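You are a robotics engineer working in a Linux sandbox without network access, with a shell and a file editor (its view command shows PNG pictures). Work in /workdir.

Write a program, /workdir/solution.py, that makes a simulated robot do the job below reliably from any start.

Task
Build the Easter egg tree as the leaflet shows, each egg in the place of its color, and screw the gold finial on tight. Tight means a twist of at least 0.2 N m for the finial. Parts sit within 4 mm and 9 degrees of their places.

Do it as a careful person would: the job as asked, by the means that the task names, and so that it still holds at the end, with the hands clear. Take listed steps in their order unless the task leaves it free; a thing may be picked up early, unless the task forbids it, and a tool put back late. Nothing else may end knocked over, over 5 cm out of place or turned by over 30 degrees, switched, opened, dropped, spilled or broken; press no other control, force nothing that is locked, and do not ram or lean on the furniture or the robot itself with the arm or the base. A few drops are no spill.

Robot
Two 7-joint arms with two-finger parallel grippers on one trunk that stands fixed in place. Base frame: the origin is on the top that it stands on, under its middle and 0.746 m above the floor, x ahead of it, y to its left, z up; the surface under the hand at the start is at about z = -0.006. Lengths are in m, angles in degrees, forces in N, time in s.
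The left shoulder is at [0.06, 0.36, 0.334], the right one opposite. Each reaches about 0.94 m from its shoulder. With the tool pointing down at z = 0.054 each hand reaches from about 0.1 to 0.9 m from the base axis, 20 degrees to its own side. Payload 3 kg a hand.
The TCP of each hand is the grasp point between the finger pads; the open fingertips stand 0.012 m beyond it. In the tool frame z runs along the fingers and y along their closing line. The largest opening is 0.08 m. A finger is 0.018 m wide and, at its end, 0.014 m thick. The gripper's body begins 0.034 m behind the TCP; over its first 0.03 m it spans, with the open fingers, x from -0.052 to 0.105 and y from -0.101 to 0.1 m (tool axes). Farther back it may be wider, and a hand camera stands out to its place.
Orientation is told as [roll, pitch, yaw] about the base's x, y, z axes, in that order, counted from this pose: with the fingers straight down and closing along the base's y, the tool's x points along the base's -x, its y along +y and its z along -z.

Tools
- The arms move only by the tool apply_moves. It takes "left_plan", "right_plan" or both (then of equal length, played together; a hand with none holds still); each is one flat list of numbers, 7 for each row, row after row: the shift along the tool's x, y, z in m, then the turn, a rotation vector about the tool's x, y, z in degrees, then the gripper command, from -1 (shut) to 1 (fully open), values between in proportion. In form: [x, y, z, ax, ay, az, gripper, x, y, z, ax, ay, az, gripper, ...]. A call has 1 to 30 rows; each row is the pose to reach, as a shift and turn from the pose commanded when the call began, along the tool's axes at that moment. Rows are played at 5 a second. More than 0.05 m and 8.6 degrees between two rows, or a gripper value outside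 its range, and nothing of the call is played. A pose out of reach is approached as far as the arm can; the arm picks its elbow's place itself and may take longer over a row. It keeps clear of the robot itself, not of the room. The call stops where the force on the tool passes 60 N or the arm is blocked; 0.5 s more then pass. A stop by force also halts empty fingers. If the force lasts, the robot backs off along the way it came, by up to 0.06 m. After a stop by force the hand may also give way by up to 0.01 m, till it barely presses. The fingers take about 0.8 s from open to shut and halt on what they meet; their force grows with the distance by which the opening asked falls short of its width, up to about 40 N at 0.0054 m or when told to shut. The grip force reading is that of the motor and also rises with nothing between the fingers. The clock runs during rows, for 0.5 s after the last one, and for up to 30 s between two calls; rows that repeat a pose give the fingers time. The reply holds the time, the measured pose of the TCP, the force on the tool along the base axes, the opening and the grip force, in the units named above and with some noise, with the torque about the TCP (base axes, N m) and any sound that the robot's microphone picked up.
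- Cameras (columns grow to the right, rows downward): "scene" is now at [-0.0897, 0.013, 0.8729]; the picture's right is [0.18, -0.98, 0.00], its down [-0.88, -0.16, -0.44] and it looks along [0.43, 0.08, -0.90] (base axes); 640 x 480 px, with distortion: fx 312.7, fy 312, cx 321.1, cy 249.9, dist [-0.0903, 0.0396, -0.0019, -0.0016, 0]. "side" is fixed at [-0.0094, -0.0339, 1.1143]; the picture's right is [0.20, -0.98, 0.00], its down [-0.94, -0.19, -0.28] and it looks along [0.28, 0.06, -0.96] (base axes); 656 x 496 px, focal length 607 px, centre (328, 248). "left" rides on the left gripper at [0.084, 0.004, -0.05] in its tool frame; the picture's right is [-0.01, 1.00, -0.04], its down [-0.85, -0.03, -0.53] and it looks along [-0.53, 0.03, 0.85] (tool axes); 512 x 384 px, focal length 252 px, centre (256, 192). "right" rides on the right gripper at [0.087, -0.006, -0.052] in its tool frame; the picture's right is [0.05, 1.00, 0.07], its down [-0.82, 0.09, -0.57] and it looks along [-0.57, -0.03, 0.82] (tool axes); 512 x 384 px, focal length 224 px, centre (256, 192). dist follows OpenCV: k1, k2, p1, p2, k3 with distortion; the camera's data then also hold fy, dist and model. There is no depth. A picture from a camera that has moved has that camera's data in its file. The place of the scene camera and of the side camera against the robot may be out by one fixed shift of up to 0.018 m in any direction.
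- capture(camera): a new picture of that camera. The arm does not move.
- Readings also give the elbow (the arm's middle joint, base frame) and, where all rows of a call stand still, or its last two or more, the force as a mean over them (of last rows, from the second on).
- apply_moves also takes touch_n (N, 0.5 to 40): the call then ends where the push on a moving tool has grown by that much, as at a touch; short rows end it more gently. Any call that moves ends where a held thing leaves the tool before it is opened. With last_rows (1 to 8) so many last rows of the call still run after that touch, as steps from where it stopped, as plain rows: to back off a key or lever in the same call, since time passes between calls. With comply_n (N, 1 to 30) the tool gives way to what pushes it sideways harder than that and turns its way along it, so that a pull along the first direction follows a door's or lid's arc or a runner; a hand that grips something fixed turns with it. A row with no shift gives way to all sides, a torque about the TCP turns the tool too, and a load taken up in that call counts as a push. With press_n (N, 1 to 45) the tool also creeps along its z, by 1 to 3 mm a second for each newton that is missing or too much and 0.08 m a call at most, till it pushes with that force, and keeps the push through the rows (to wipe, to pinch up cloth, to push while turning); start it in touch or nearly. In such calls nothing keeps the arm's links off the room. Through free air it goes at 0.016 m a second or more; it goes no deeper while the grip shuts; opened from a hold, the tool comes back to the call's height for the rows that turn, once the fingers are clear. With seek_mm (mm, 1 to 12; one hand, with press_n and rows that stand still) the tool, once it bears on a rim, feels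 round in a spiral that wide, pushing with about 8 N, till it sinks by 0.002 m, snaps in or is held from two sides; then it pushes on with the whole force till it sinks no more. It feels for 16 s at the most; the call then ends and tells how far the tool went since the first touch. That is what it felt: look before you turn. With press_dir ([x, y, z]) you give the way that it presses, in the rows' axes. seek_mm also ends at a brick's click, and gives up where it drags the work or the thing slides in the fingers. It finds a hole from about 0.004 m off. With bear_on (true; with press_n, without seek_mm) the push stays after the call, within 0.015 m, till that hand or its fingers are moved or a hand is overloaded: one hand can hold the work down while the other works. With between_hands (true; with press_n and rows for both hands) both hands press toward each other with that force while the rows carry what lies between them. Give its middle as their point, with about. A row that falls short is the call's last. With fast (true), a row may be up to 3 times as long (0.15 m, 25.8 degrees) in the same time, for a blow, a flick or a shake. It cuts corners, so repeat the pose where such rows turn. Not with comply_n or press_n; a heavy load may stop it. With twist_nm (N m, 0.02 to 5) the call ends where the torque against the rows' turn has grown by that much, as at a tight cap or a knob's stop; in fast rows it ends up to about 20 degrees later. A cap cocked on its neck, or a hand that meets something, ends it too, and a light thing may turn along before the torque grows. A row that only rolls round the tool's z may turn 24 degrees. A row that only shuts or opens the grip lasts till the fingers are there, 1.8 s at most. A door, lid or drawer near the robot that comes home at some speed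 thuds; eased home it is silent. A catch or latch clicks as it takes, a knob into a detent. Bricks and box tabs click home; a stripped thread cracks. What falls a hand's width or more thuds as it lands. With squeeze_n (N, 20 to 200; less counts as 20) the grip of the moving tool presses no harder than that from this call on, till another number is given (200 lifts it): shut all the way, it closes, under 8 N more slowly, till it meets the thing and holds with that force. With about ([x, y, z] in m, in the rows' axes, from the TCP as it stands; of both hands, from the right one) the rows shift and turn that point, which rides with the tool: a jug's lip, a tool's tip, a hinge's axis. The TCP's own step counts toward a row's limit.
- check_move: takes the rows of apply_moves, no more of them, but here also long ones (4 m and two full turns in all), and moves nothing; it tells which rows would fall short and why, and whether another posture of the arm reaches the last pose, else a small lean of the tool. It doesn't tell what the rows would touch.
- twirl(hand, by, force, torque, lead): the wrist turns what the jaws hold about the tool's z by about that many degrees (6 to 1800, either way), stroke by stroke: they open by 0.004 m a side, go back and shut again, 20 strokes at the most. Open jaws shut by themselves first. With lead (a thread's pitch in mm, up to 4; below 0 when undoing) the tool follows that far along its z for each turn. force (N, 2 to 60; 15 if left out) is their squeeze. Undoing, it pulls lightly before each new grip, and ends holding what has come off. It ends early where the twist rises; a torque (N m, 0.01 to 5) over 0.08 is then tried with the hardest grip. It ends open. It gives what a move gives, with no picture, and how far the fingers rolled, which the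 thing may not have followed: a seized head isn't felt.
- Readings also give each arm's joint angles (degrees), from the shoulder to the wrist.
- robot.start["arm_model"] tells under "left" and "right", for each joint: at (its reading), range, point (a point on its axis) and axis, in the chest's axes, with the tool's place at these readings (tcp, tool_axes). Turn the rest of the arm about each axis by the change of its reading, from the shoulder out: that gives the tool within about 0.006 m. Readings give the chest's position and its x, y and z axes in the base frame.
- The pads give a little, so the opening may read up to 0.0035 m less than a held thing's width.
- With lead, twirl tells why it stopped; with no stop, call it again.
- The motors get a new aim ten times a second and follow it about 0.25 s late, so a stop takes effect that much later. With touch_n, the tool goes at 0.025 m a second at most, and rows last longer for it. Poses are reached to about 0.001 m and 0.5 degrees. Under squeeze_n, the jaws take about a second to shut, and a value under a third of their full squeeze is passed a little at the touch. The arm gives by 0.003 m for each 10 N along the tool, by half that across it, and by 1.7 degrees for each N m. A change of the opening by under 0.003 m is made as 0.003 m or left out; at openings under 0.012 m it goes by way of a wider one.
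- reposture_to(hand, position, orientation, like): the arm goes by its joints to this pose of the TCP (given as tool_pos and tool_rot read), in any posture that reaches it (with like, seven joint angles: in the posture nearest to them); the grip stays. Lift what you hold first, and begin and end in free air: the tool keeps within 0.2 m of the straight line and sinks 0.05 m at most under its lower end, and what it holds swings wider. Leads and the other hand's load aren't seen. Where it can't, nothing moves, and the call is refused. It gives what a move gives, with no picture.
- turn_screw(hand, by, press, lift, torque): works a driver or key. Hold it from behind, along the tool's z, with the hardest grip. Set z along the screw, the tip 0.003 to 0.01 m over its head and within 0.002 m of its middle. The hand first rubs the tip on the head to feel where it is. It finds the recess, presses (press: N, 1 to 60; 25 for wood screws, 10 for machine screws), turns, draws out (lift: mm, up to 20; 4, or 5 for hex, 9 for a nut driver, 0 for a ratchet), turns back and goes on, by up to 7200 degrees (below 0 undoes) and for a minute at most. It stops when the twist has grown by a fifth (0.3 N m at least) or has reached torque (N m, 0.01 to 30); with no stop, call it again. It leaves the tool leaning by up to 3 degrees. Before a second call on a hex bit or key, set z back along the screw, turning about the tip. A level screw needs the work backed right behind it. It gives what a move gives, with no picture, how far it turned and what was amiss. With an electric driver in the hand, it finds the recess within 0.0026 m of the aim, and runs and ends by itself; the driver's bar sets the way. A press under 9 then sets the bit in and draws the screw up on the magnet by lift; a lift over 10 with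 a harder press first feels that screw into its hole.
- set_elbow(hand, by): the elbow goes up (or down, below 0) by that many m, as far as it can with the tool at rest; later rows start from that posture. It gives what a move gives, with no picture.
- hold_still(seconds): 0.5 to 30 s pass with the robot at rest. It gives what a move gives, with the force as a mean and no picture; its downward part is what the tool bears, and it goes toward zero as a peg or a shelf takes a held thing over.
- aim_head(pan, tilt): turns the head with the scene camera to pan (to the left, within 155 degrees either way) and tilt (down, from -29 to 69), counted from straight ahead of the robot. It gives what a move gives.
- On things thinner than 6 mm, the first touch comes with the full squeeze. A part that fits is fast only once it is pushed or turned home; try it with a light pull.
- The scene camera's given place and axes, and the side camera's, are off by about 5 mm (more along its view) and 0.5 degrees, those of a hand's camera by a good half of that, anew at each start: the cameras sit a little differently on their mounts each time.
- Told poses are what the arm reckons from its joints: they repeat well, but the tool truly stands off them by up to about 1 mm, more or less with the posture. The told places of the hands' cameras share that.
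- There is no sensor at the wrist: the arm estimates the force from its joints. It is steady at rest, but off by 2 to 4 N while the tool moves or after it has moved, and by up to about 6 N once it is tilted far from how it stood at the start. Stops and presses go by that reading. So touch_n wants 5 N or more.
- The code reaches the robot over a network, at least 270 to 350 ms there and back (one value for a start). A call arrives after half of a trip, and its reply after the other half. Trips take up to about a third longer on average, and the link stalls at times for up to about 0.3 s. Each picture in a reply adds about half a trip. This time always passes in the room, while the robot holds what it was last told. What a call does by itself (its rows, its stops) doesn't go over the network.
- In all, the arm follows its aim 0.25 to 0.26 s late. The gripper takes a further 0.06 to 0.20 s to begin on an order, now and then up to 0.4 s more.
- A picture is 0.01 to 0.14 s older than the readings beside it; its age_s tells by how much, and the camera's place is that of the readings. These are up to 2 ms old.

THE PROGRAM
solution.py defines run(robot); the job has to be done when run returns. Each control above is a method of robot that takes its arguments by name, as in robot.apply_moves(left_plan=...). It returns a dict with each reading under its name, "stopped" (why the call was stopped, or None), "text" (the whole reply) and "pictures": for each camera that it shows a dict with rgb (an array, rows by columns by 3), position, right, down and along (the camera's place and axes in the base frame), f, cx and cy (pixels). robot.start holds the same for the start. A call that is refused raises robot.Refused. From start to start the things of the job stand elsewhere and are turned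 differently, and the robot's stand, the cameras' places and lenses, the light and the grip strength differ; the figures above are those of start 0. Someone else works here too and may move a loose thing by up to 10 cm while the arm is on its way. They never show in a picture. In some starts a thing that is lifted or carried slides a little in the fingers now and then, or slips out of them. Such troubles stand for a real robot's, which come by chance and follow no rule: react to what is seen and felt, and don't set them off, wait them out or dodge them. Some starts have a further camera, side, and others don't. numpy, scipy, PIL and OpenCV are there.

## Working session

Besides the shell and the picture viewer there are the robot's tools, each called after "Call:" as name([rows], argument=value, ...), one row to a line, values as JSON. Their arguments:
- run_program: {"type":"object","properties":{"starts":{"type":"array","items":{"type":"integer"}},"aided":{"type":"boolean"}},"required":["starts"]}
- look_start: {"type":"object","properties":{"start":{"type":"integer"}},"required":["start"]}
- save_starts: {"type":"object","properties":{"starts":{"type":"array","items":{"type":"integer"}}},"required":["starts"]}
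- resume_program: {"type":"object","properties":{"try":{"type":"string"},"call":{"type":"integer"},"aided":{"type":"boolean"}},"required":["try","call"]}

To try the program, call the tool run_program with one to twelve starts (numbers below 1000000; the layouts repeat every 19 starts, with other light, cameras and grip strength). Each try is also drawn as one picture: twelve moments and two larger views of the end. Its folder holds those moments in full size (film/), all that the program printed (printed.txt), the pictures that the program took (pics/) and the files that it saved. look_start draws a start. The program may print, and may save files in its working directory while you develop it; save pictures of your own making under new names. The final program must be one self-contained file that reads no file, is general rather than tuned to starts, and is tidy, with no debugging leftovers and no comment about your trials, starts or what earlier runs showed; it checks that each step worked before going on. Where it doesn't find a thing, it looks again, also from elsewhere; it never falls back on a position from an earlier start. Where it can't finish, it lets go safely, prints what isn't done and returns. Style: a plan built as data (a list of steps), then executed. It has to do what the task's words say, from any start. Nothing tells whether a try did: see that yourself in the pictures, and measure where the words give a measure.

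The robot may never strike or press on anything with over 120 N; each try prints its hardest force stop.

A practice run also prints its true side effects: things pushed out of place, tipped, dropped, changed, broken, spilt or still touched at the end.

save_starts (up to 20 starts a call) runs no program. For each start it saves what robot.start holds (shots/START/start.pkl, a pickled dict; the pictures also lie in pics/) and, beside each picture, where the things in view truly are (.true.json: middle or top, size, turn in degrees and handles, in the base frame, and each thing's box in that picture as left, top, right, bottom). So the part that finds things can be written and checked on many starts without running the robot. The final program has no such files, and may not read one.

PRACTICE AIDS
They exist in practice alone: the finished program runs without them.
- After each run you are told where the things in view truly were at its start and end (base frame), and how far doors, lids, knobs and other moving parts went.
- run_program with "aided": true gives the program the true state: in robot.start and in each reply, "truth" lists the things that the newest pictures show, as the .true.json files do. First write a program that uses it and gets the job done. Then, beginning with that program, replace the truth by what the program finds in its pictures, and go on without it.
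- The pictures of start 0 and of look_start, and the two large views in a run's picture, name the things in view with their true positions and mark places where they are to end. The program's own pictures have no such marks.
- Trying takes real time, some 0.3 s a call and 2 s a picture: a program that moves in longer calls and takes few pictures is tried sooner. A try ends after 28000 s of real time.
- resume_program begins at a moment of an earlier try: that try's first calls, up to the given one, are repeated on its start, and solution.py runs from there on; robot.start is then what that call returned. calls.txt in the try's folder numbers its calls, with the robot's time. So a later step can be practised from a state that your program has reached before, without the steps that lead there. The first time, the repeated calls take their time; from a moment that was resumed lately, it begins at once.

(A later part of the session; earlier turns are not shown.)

View /workdir/view/a.png

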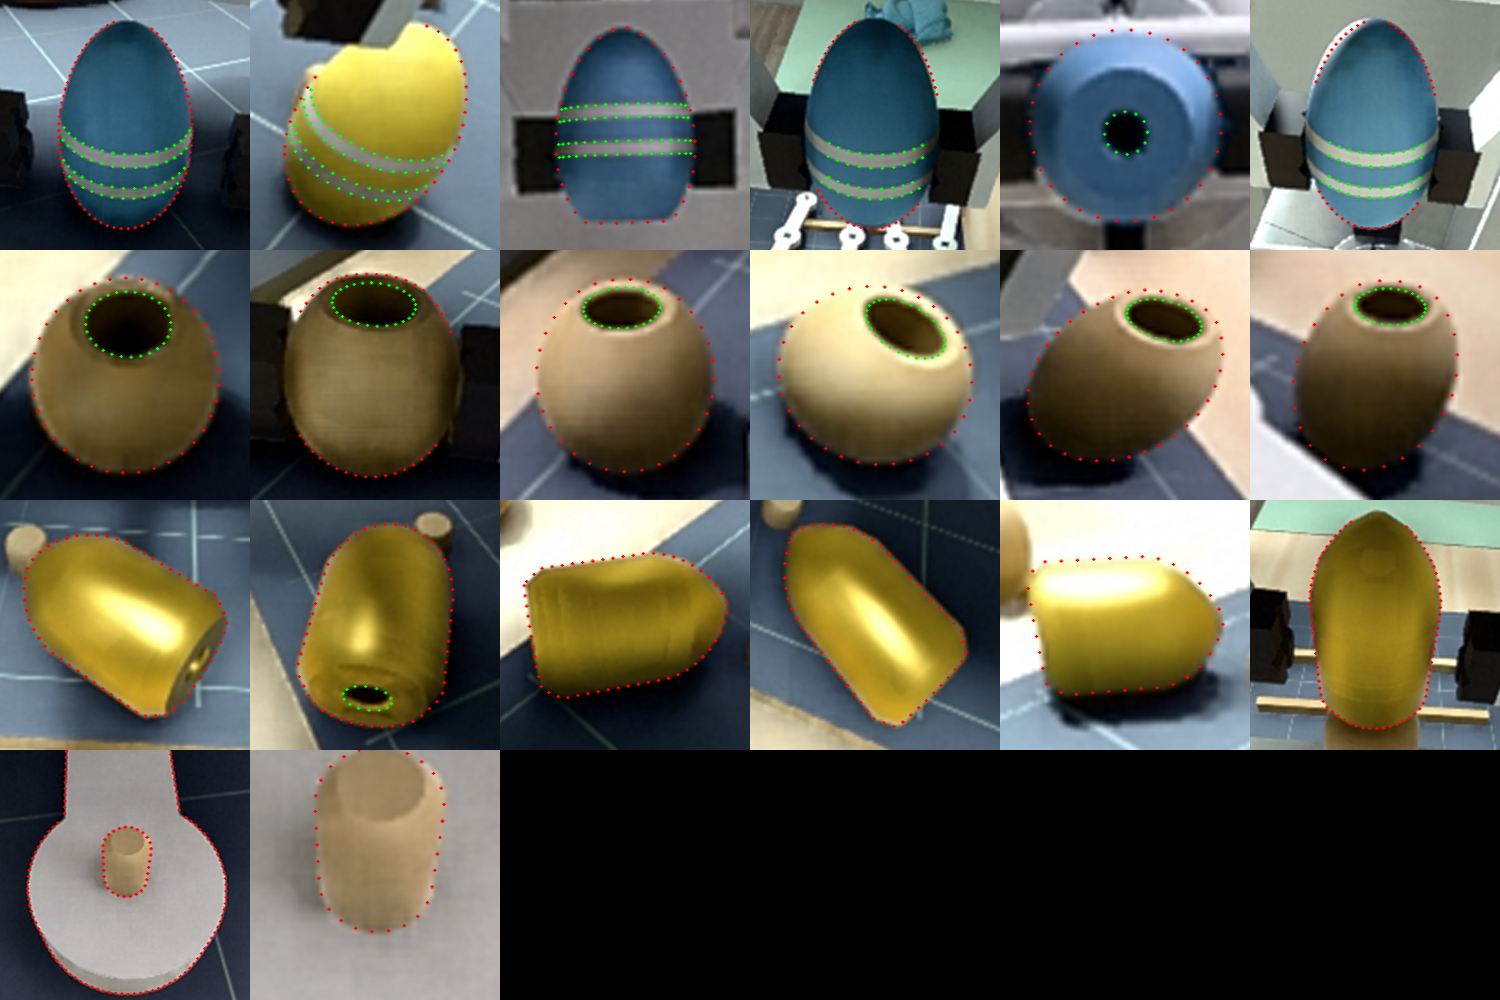

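```bash
cd /workdir && ls && wc -l src/* dev/*.py && cat src/p0_head.py src/p1_arm.py
```

```text
dev
pics
runs
shots
solution.py
src
start0
view
  132 src/p0_head.py
  480 src/p1_arm.py
  129 src/p2_picture.py
  144 src/p3_shapes.py
  106 src/p4_fit.py
   57 src/p5_bench.py
  100 src/p6_eyes.py
   60 dev/base0.py
   51 dev/cal0.py
   17 dev/collect.py
   34 dev/dims.py
   62 dev/exp1.py
   36 dev/exp2.py
   12 dev/exp3.py
   13 dev/exp4.py
    8 dev/exp5.py
   20 dev/exp6.py
   40 dev/explib.py
   14 dev/mont.py
   48 dev/off.py
   26 dev/reach.py
   22 dev/spy.py
   27 dev/util.py
 1638 total
"""Builds the Easter egg tree that the leaflet shows."""
import itertools
from dataclasses import dataclass, field

import cv2
import numpy as np
from scipy.interpolate import CubicSpline
from scipy.optimize import least_squares, linear_sum_assignment
from scipy.sparse.csgraph import dijkstra
from scipy.spatial.transform import Rotation

MM = 0.001
EX, EY, EZ = np.eye(3)
SIDES = ("left", "right")


class Trouble(Exception):
    """A step did not work as it was meant to."""


# ---------------------------------------------------------------- geometry

def unit(v):
    v = np.asarray(v, float)
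    return v / (np.linalg.norm(v, axis=-1, keepdims=True) + 1e-12)


def length(v):
    return np.linalg.norm(v, axis=-1)


def turn(axis, degrees):
    return Rotation.from_rotvec(unit(axis) * np.radians(degrees)).as_matrix()


def rotvec(matrix):
    return Rotation.from_matrix(matrix).as_rotvec()


def angle_between(a, b):
    return float(np.degrees(np.arccos(np.clip(unit(a) @ unit(b), -1, 1))))


def swing(a, b):
    """The smallest rotation that takes direction a to direction b."""
    axis = np.cross(a, b)
    if length(axis) < 1e-9:
        axis = np.cross(a, EX if abs(unit(a)[0]) < 0.9 else EY)
    return turn(axis, angle_between(a, b))


def heading(v):
    return float(np.degrees(np.arctan2(v[1], v[0])))


def level(degrees):
    """The horizontal direction with this heading."""
    return turn(EZ, degrees)[:, 0]


def wrap(degrees, period=360.0):
    return (degrees + period / 2) % period - period / 2


class Pose:
    """A rigid placement: the axes as the columns of R, and the origin p."""

    def __init__(self, R=None, p=(0, 0, 0)):
        self.R = np.eye(3) if R is None else np.asarray(R, float)
        self.p = np.array(p, float)

    def __matmul__(self, other):
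        return Pose(self.R @ other.R, self.R @ other.p + self.p)

    def __call__(self, points):
        return np.asarray(points, float) @ self.R.T + self.p

    def local(self, points):
        return (np.asarray(points, float) - self.p) @ self.R

    def shifted(self, by):
        return Pose(self.R, self.p + by)

    def nudged(self, six):
        """Shifted and turned along its own axes (m, then radians)."""
        return self @ Pose(Rotation.from_rotvec(six[3:6]).as_matrix(), six[:3])

    def turned_about(self, point, rotation):
        return Pose(rotation @ self.R, point + rotation @ (self.p - point))

    def angle_to(self, other):
        return float(np.degrees(length(rotvec(self.R.T @ other.R))))

    def toward(self, other, share):
        step = self.inv @ other
        return self.nudged(np.r_[step.p, rotvec(step.R)] * share)

    @property
    def inv(self):
        return Pose(self.R.T, -self.R.T @ self.p)

    @property
    def x(self):
        return self.R[:, 0]

    @property
    def y(self):
        return self.R[:, 1]

    @property
    def z(self):
        return self.R[:, 2]


DOWN = np.diag([-1.0, 1.0, -1.0])


def tool_axes(yaw, tilt=0.0):
    """Fingers down, the camera looking along yaw; a positive tilt raises the camera."""
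    return turn(EZ, yaw) @ turn(EY, tilt) @ DOWN


def told_tool(reply, side):
    angles = reply[side + "_tool_rot"]
    return Pose(Rotation.from_euler("xyz", angles, degrees=True).as_matrix() @ DOWN, reply[side + "_tool_pos"])


def told_camera(data):
    axes = np.stack([data["right"], data["down"], data["along"]], 1)
    return Pose(Rotation.from_matrix(axes).as_matrix(), data["position"])


# ---------------------------------------------------------------- obstacles

def chain(a, b, radius, spacing=None):
    """Balls (x, y, z, radius) strung from a to b."""
    a, b = np.asarray(a, float), np.asarray(b, float)
    count = int(np.ceil(length(b - a) / (spacing or radius))) + 1
    return np.c_[np.linspace(a, b, count), np.full(count, radius)]


def placed(pose, balls):
    return np.c_[pose(balls[:, :3]), balls[:, 3]]


class Box:
    def __init__(self, low, high, pose=None):
        low, high = np.minimum(low, high), np.maximum(low, high)
        self.pose = (pose or Pose()) @ Pose(p=(low + high) / 2)
        self.half = (high - low) / 2

    def distance(self, points):
        over = np.abs(self.pose.local(points)) - self.half
        return length(np.maximum(over, 0)) + np.minimum(over.max(-1), 0)

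    def corners(self):
        return self.pose(np.array(list(itertools.product((-1, 1), repeat=3))) * self.half)


NO_BALLS = np.zeros((0, 4))


class Obstacles:
    def __init__(self, boxes=(), balls=()):
        self.boxes = list(boxes)
        self.balls = np.vstack([NO_BALLS, *balls])

    def __add__(self, other):
        return Obstacles(self.boxes + other.boxes, [self.balls, other.balls])

    def near(self, points, reach):
        flat = points.reshape(-1, 3)
        span = reach + self.balls[:, 3:]
        return self.balls[((self.balls[:, :3] > flat.min(0) - span) & (self.balls[:, :3] < flat.max(0) + span)).all(1)]

    def box_gap(self, points):
        return np.min([box.distance(points) for box in self.boxes] + [np.ones(points.shape[:-1])], axis=0)

    def gap(self, points, reach=0.15):
        """Distance of each point from the nearest obstacle."""
        gap, balls = self.box_gap(points), self.near(points, reach)
        if len(balls):
            flat, centres = points.reshape(-1, 3), balls[:, :3]
            square = (flat ** 2).sum(1)[:, None] + (centres ** 2).sum(1) - 2 * flat @ centres.T
            gap = np.minimum(gap, (np.sqrt(np.maximum(square, 0)) - balls[:, 3]).min(1).reshape(gap.shape))
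        return gap


# ---------------------------------------------------------------- the robot's shape

def about(axis, angles):
    """Rotations about the y (1) or z (2) axis, one for each angle."""
    i, j = (2, 0) if axis == 1 else (0, 1)
    R = np.zeros((len(angles), 3, 3))
    R[:, axis, axis] = 1
    R[:, i, i] = R[:, j, j] = np.cos(angles)
    R[:, j, i] = np.sin(angles)
    R[:, i, j] = -R[:, j, i]
    return R


class Linkage:
    """One arm's kinematics and bulk. The left arm is the right one's mirror image."""

    CAPSULES = (  # link, one end, other end, radius; in the axes of the link
        (0, (0, -0.075, 0), (0, 0.075, 0), 0.058),
        (1, (0, 0, 0.05), (0, 0, 0.27), 0.062),
        (2, (0, -0.056, 0), (0, 0.056, 0), 0.058),
        (2, (-0.05, -0.03, 0.04), (-0.0825, 0, 0.17), 0.06),
        (3, (0, 0.04, -0.2), (0, 0.085, -0.12), 0.042),
        (3, (0, 0.088, -0.09), (0, 0.085, -0.04), 0.046),
        (3, (0, 0, 0), (0, 0.08, 0), 0.053),
        (4, (-0.088, 0, -0.038), (-0.088, 0, 0.07), 0.048),
    )
    WRIST_BALLS = 7

    def __init__(self, start, side):
        model = start["arm_model"][side]
        points = np.array(model["point"])
        self.mirror = np.diag([1.0, 1.0 if side == "right" else -1.0, 1.0])
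        self.low, self.high = np.radians(model["range"]).T
        self.shoulder = points[0] + start["chest position"]
        self.upper = length(points[2] - points[1])
        self.crank = length(points[3] - points[2])
        self.fore = np.sqrt(length(points[4] - points[3]) ** 2 - self.crank ** 2)
        reach = np.array(model["tcp"]) - points[4]
        along = abs(reach @ unit(model["axis"][6]))
        self.wrist_to_tool = np.array([-np.sqrt(reach @ reach - along ** 2), 0, along])
        self.bulk = [(link, chain(a, b, radius, 0.045)) for link, a, b, radius in self.CAPSULES]
        self.radii = np.concatenate([balls[:, 3] for _, balls in self.bulk])
        foot = self.shoulder * [1, 1, 0]
        self.column = np.vstack([chain(foot, self.shoulder, 0.062, 0.03), chain(foot, foot + 0.06 * EZ, 0.076, 0.03),
                                 chain(foot + [-0.04, 0, 0.03], foot + [-0.08, 0, 0.03], 0.095)])

    def links(self, q):
        """Axes and origins of the links and the tool, for the right arm and from its shoulder."""
        q = np.atleast_2d(q)
        zero = np.zeros((len(q), 3))
        first = about(2, q[:, 0])
        upper = first @ about(1, q[:, 1]) @ about(2, q[:, 2])
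        elbow = upper @ [self.crank, 0, self.upper]
        lower = upper @ about(1, q[:, 3])
        wrist = elbow + lower @ [-self.crank, 0, self.fore]
        fore = lower @ about(2, q[:, 4])
        last = fore @ about(1, q[:, 5])
        return [(first, zero), (upper, zero), (lower, elbow), (fore, wrist), (last, wrist),
                (last @ about(2, q[:, 6]), wrist + last @ self.wrist_to_tool)]

    def tools(self, q):
        R, p = self.links(q)[-1]
        return self.mirror @ R @ self.mirror, p @ self.mirror + self.shoulder

    def tool(self, q):
        R, p = self.tools(q)
        return Pose(R[0], p[0])

    def centres(self, q):
        links = self.links(q)
        found = [links[k][1][:, None] + balls[:, :3] @ links[k][0].transpose(0, 2, 1) for k, balls in self.bulk]
        return np.concatenate(found, 1) @ self.mirror + self.shoulder

    def slack(self, q):
        """Degrees left to the nearest joint limit."""
        return np.degrees(np.minimum(q - self.low, self.high - q).min(-1))

    def solutions(self, pose):
        """All postures that reach a pose, sampled along the last joint."""
        q7 = np.tile(np.arange(self.low[6], self.high[6], np.radians(0.75)), 2)
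        last = self.mirror @ pose.R @ self.mirror @ about(2, -q7)
        wrist = (pose.p - self.shoulder) @ self.mirror - last @ self.wrist_to_tool
        a, b = np.hypot(self.upper, self.crank), np.hypot(self.fore, self.crank)
        with np.errstate(invalid="ignore", divide="ignore"):
            q4 = np.arccos(((wrist ** 2).sum(1) - a * a - b * b) / (2 * a * b))
            q4 += np.arctan2(self.crank, self.upper) + np.arctan2(self.crank, self.fore)
            u = -(about(1, -q4) @ [self.crank, 0, self.upper] + [-self.crank, 0, self.fore])
            v = -np.einsum("nji,nj->ni", last, wrist)
            spread = np.arccos(u[:, 2] / np.hypot(v[:, 0], v[:, 2])) * np.repeat([1, -1], len(q7) // 2)
        q6 = wrap(np.arctan2(-v[:, 0], v[:, 2]) + spread, 2 * np.pi)
        q5 = np.arctan2(0, u[:, 0]) - np.arctan2(v[:, 1], v[:, 0] * np.cos(q6) + v[:, 2] * np.sin(q6))
        upper = last @ about(1, -q6) @ about(2, -q5) @ about(1, -q4)
        found = []
        for sign in (1, -1):
            q1 = np.arctan2(sign * upper[:, 1, 2], sign * upper[:, 0, 2])
            q2 = sign * np.arccos(np.clip(upper[:, 2, 2], -1, 1))
            q3 = np.arctan2(sign * upper[:, 2, 1], -sign * upper[:, 2, 0])
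            found.append(np.stack([q1, q2, q3, q4, wrap(q5, 2 * np.pi), q6, q7], 1))
        q = np.vstack(found)
        q = q[np.isfinite(q).all(1)]
        return q[self.slack(q) > 1.5]

    def follow(self, q, pose):
        """The postures that least joint motion leads to from each q, and whether they get there."""
        R, p = self.mirror @ pose.R @ self.mirror, (pose.p - self.shoulder) @ self.mirror
        for _ in range(4):
            first, upper, lower, fore, last, tool = self.links(q)
            error = np.c_[p - tool[1], 0.5 * np.cross(tool[0], R[None], axis=1).sum(2)]
            axes = np.stack([first[0][..., 2], first[0][..., 1], upper[0][..., 2], lower[0][..., 1],
                             fore[0][..., 2], fore[0][..., 1], last[0][..., 2]], 1)
            pivots = np.stack([first[1]] * 3 + [lower[1], fore[1], fore[1], tool[1]], 1)
            JT = np.concatenate([np.cross(axes, tool[1][:, None] - pivots), axes], 2)
            q = q + (JT @ np.linalg.solve(JT.transpose(0, 2, 1) @ JT + 1e-5 * np.eye(6), error[..., None]))[..., 0]
        return q, np.abs(error).max(1) < 1e-3


class Hand:
    """The gripper with its camera, as boxes in the tool's axes."""

    def __init__(self, camera, side):
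        root, cube = np.array([0.022, 0, -0.088]), camera([0, 0, -0.014])
        grip_side = 1 if side == "right" else -1
        self.body = [
            Box((-0.022, -0.103, -0.1), (0.022, 0.103, -0.034)),
            Box((-0.053, -0.019, -0.082), (-0.02, 0.019, -0.044)),
            Box((-0.034, -0.034, -0.11), (0.034, 0.034, -0.08)),
            Box((-0.026, 0, -0.15), (0.026, 0.1 * grip_side, -0.1)),
            Box((-0.016, -0.016, -0.03), (0.016, 0.016, 0.001), camera),
            Box((-0.007, -0.007, 0), (0.007, 0.007, length(cube - root)), Pose(swing(EZ, cube - root), root)),
        ]
        self.balls = np.vstack([chain((0, -0.08, -0.065), (0, 0.08, -0.065), 0.045), chain((-0.035, 0, -0.062), cube, 0.028),
                                chain((0, -0.04, -0.01), (0, 0.04, -0.01), 0.03)])

    @staticmethod
    def fingers(opening):
        shapes = ((0.009, 0, 0.0145, -0.007, 0.012), (0.009, 0.003, 0.02, -0.017, -0.007),
                  (0.0105, 0.009, 0.028, -0.034, -0.017))
        return [Box((-wide, sign * (opening / 2 + inner), back), (wide, sign * (opening / 2 + outer), front))
                for wide, inner, outer, back, front in shapes for sign in (-1, 1)]

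    @staticmethod
    def gap(boxes, R, p, obstacles, reach):
        """Clearance of these boxes at each of the tool's poses."""
        corners = np.vstack([box.corners() for box in boxes])
        gap = obstacles.box_gap(p[:, None] + corners @ R.transpose(0, 2, 1)).min(1)
        balls = obstacles.near(p, reach)
        offsets = balls[:, :3] - p[:, None]
        pose, ball = np.nonzero(length(offsets) - balls[:, 3] < reach)
        if len(pose):
            local = np.einsum("nj,nji->ni", offsets[pose, ball], R[pose])
            np.minimum.at(gap, pose, np.min([box.distance(local) for box in boxes], axis=0) - balls[ball, 3])
        return gap

    def body_gap(self, R, p, obstacles):
        return self.gap(self.body, R, p, obstacles, 0.21)

    def finger_gap(self, R, p, obstacles, opening):
        return self.gap(self.fingers(opening), R, p, obstacles, 0.12)


def stacked(poses):
    return np.array([pose.R for pose in poses]), np.array([pose.p for pose in poses])


def densify(poses, step=0.02, degrees=8.0):
    dense = [poses[0]]
    for a, b in zip(poses, poses[1:]):
        count = max(1, int(np.ceil(max(length(b.p - a.p) / step, a.angle_to(b) / degrees))))
        dense += [a.toward(b, k / count) for k in range(1, count + 1)]
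    return dense


# ---------------------------------------------------------------- one arm in motion

FULL_OPENING = 0.08
TRUNK = np.vstack([chain((0, 0, -0.01), (0, 0, 0.03), 0.054, 0.01), chain((-0.01, 0, 0.05), (-0.01, 0, 0.3), 0.05, 0.02),
                   chain((-0.02, 0, 0.3), (-0.12, 0, 0.9), 0.06, 0.04)])


class Arm:
    """Plans one arm's ways clear of the room, and plays them."""

    def __init__(self, robot, side):
        self.robot, self.side = robot, side
        self.linkage = Linkage(robot.start, side)
        self.told_mount = told_tool(robot.start, side).inv @ told_camera(robot.start["pictures"][side])
        self.mount = self.told_mount
        self.hand = Hand(self.mount, side)
        self.other = None
        self.surroundings = Obstacles
        self.load = NO_BALLS
        self.rest = np.radians([-8 if side == "left" else 6, -30, 0, 148, 0, 62, 0])
        self.parked = self.staying = False
        self.read(robot.start)
        self.aim = self.tool
        self.grip = self.width

    # -- readings

    def read(self, reply):
        self.reply = reply
        self.tool = told_tool(reply, self.side)
        self.q = np.radians(reply[self.side + "_joint angles"])
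        self.width = reply[self.side + "_grip_width"]
        self.force = np.array(reply[self.side + "_contact_force"])

    def bulk(self):
        """Balls round the arm where it is to be while the other one works."""
        q = self.q if self.staying else self.rest
        return np.vstack([np.c_[self.linkage.centres(q)[0], self.linkage.radii], self.linkage.column,
                          placed(self.linkage.tool(q), np.vstack([self.hand.balls, self.load]))])

    # -- planning

    def robot_obstacles(self):
        return Obstacles(balls=[TRUNK, self.other.bulk() + [0, 0, 0, 0.015]])

    def arm_gap(self, q, obstacles):
        centres, radii, last = self.linkage.centres(q), self.linkage.radii, -Linkage.WRIST_BALLS
        gap = ((obstacles + self.robot_obstacles()).gap(centres) - radii).min(1)
        own = Obstacles(balls=[self.linkage.column]).gap(centres[:, last:]) - radii[last:]
        return np.minimum(gap, own.min(1) + 0.015)

    def hand_gaps(self, R, p, obstacles, opening, load=NO_BALLS):
        """Clearances of the hand's body, its fingers and its load, at each of the tool's poses."""
        obstacles = obstacles + self.robot_obstacles() + Obstacles(balls=[self.linkage.column])
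        carried = np.ones(len(p))
        if len(load):
            carried = (obstacles.gap(p[:, None] + load[:, :3] @ R.transpose(0, 2, 1), 0.06) - load[:, 3]).min(1)
        return np.c_[self.hand.body_gap(R, p, obstacles), self.hand.finger_gap(R, p, obstacles, opening), carried]

    def awkwardness(self, q):
        degrees = np.degrees(q)
        cramped = np.maximum(0, 1 - self.linkage.slack(q) / 12) + np.maximum(0, degrees[:, 5] - 125) / 8
        twisted = (degrees[:, 2] / 90) ** 2 + (degrees[:, 4] / 140) ** 2 + ((degrees[:, 0] - 25) / 150) ** 2
        return 2 * cramped + twisted + 0.1 * np.abs(q - self.q).max(1)

    def postures(self, pose, count=8):
        """A varied handful of the least awkward postures for a pose."""
        q = self.linkage.solutions(pose)
        q = q[np.argsort(self.awkwardness(q))]
        chosen = []
        while len(q) and len(chosen) < count:
            chosen.append(q[0])
            q = q[np.abs(q - q[0]).max(1) > np.radians(20)]
        return np.array(chosen).reshape(-1, 7)

    def posture_for(self, poses, obstacles):
        """(cost, posture at the first pose) from which the arm can go through all poses, or None."""
        first = self.postures(poses[0])
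        if not len(first):
            return None
        q, fine, trail = first, np.ones(len(first), bool), [first]
        for pose in densify(poses, 0.05, 15)[1:]:
            q, arrived = self.linkage.follow(q, pose)
            fine &= arrived & (self.linkage.slack(q) > 1.5)
            trail.append(q)
        if not fine.any():
            return None
        trail = np.array(trail)[:, fine]
        gap = self.arm_gap(trail.reshape(-1, 7), obstacles).reshape(len(trail), -1).min(0)
        cost = self.awkwardness(trail.reshape(-1, 7)).reshape(len(trail), -1).max(0) + np.maximum(0, 0.05 - gap) * 40
        cost[gap < 0.012] = np.inf
        best = np.argmin(cost)
        return (cost[best], trail[0, best]) if np.isfinite(cost[best]) else None

    def gaps(self, q, obstacles):
        """Clearances of the arm, the hand's body, the fingers and the load, in each posture."""
        hand = self.hand_gaps(*self.linkage.tools(q), obstacles, self.width, self.load)
        return np.c_[self.arm_gap(q, obstacles), hand]

    def stopovers(self, goal, wide):
        """Postures above and between the present one and the goal."""
        random, found = np.random.default_rng(wide), []
        for share in (0, 0.25, 0.5, 0.75, 1):
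            q = self.q + share * (goal - self.q)
            pose = self.linkage.tool(q)
            shifts = [(0, 0, 0.06), (0, 0, 0.13), (0, 0, 0.22), (-0.06, 0, 0.06), (0.06, 0, 0.1), (0, 0, 0.33 - pose.p[2])]
            shifts += list(random.uniform((-0.15, -0.25, 0), (0.15, 0.25, 0.25), (6 * wide, 3)))
            for shift in shifts:
                options = self.linkage.solutions(pose.shifted(shift))
                if len(options):
                    found.append(options[np.argmin(length(options - q))])
            for swung in (5, 25, 45)[:3 * wide]:
                found.append(np.r_[np.radians([swung, -25, 0, 143, 0, 62]), q[6]])
        return found

    def route(self, goal, obstacles):
        """Postures to pass through, by straight moves of the joints, to get to the goal."""
        wanted = np.array([0.03, 0.022, 0.022, 0.018])
        ends = np.array([self.q, goal])
        at_ends = np.minimum(self.gaps(ends, obstacles) - 2 * MM, wanted)

        def clear(q):
            away = np.abs(q[:, None] - ends).max(2)
            needed = np.minimum(wanted, (at_ends + 0.03 * away[..., None]).min(1))
            return (self.gaps(q, obstacles) >= needed).all(1)

        def passable(a, b):
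            q = np.linspace(a, b, int(np.abs(b - a) @ [28, 28, 24, 24, 10, 12, 7]) + 3)
            return clear(q[2::5]).all() and clear(q).all()

        if passable(*ends):
            return [goal]
        for wide in range(3):
            extra = np.array(self.stopovers(goal, wide)).reshape(-1, 7)
            nodes = np.vstack([ends, extra[clear(extra)]]) if len(extra) else ends
            places = self.linkage.tools(nodes)[1]
            cost = np.abs(nodes[:, None] - nodes).max(2) + 3 * length(places[:, None] - places) + 0.3
            proven = set()
            for _ in range(60 + 60 * wide):
                path = shortest_path(cost)
                if path is None:
                    break
                for edge in zip(path, path[1:]):
                    if edge not in proven and not passable(nodes[edge[0]], nodes[edge[1]]):
                        cost[edge] = cost[edge[::-1]] = np.inf
                        break
                    proven.add(edge)
                else:
                    return list(nodes[path[1:]])
        raise Trouble(f"no clear way for the {self.side} arm")

    # -- moving

    def travel(self, goal):
        """Goes to a posture through free air; the other arm makes room first."""
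        if not self.other.staying:
            self.other.park()
        self.parked = False
        for q in self.route(goal, self.surroundings()):
            self.sweep_to(q)

    def park(self):
        if not self.parked:
            stayed, self.other.staying = self.other.staying, True
            try:
                self.travel(self.rest)
            finally:
                self.other.staying = stayed
            self.parked = True

    def sweep_to(self, goal, depth=0):
        """One straight move of the joints, halved where the robot would stray from it or refuse it."""
        places = self.linkage.tools(np.linspace(self.q, goal, 15))[1]
        strays = length(places - np.linspace(places[0], places[-1], 15)).max() > 0.13
        dips = places[:, 2].min() < places[[0, -1], 2].min() - 0.03
        if depth >= 3 or not (strays or dips):
            pose = self.linkage.tool(goal)
            angles = Rotation.from_matrix(pose.R @ DOWN).as_euler("xyz", degrees=True)
            try:
                self.read(self.robot.reposture_to(hand=self.side, position=pose.p.tolist(), orientation=angles.tolist(),
                                                  like=np.degrees(goal).tolist()))
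                return self.arrive(pose)
            except self.robot.Refused as refusal:
                if depth >= 3:
                    raise Trouble(f"the {self.side} arm would not go: {refusal}") from None
        for part in ((self.q + goal) / 2, goal):
            self.sweep_to(part, depth + 1)

    def arrive(self, pose):
        if self.reply["stopped"] or length(self.tool.p - pose.p) > 4 * MM or self.tool.angle_to(pose) > 2:
            self.aim = self.tool
            raise Trouble(f"the {self.side} arm did not arrive: {self.reply['stopped'] or 'it fell short'}")
        self.aim = pose

    def play(self, poses, **options):
        """Plays one row for each pose; tells whether the call was stopped."""
        command = float(np.clip(2 * self.grip / FULL_OPENING - 1, -1, 1))
        for k in range(0, len(poses), 30):
            steps = [self.aim.inv @ pose for pose in poses[k:k + 30]]
            rows = np.concatenate([[*step.p, *np.degrees(rotvec(step.R)), command] for step in steps])
            try:
                self.read(self.robot.apply_moves(**{self.side + "_plan": rows.tolist()}, **options))
            except self.robot.Refused as refusal:
                raise Trouble(f"the {self.side} arm would not move: {refusal}") from None
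            if self.reply["stopped"]:
                self.aim = self.tool
                return True
            self.aim = poses[k:k + 30][-1]
        return False

    def move(self, *poses, step=0.03):
        """Straight moves of the tool through free air."""
        self.play(densify([self.aim, *poses], step)[1:])
        self.arrive(poses[-1])

    def feel(self, goal, touch=6.0, step=0.004):
        """A slow straight move that ends at a touch; tells whether it did. A touch counts when it repeats."""
        for attempt in range(5):
            before = self.tool.p
            if not self.play(densify([self.aim, goal], step, 3)[1:], touch_n=touch):
                return False
            if attempt and length(self.tool.p - before) < 1.2 * MM:
                break
        return True

    def open_to(self, width):
        self.grip = width
        self.play([self.aim])

    def shut(self, squeeze):
        self.grip = 0.0
        self.play([self.aim], squeeze_n=squeeze)

    def can_follow(self, poses):
        """Asks the robot whether the tool can go through these poses from where it is."""
        steps = [self.aim.inv @ pose for pose in poses]
        rows = np.concatenate([[*step.p, *np.degrees(rotvec(step.R)), 2 * self.width / FULL_OPENING - 1] for step in steps])
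        rows[6::7] = np.clip(rows[6::7], -1, 1)
        return "fall short" not in self.robot.check_move(**{self.side + "_plan": rows.tolist()})["text"]


def shortest_path(cost):
    """The cheapest way from node 0 to node 1, or None."""
    _, before = dijkstra(np.where(np.isfinite(cost), cost, 0), indices=0, return_predecessors=True)
    if before[1] < 0:
        return None
    path = [1]
    while path[0] != 0:
        path.insert(0, int(before[path[0]]))
    return path
```

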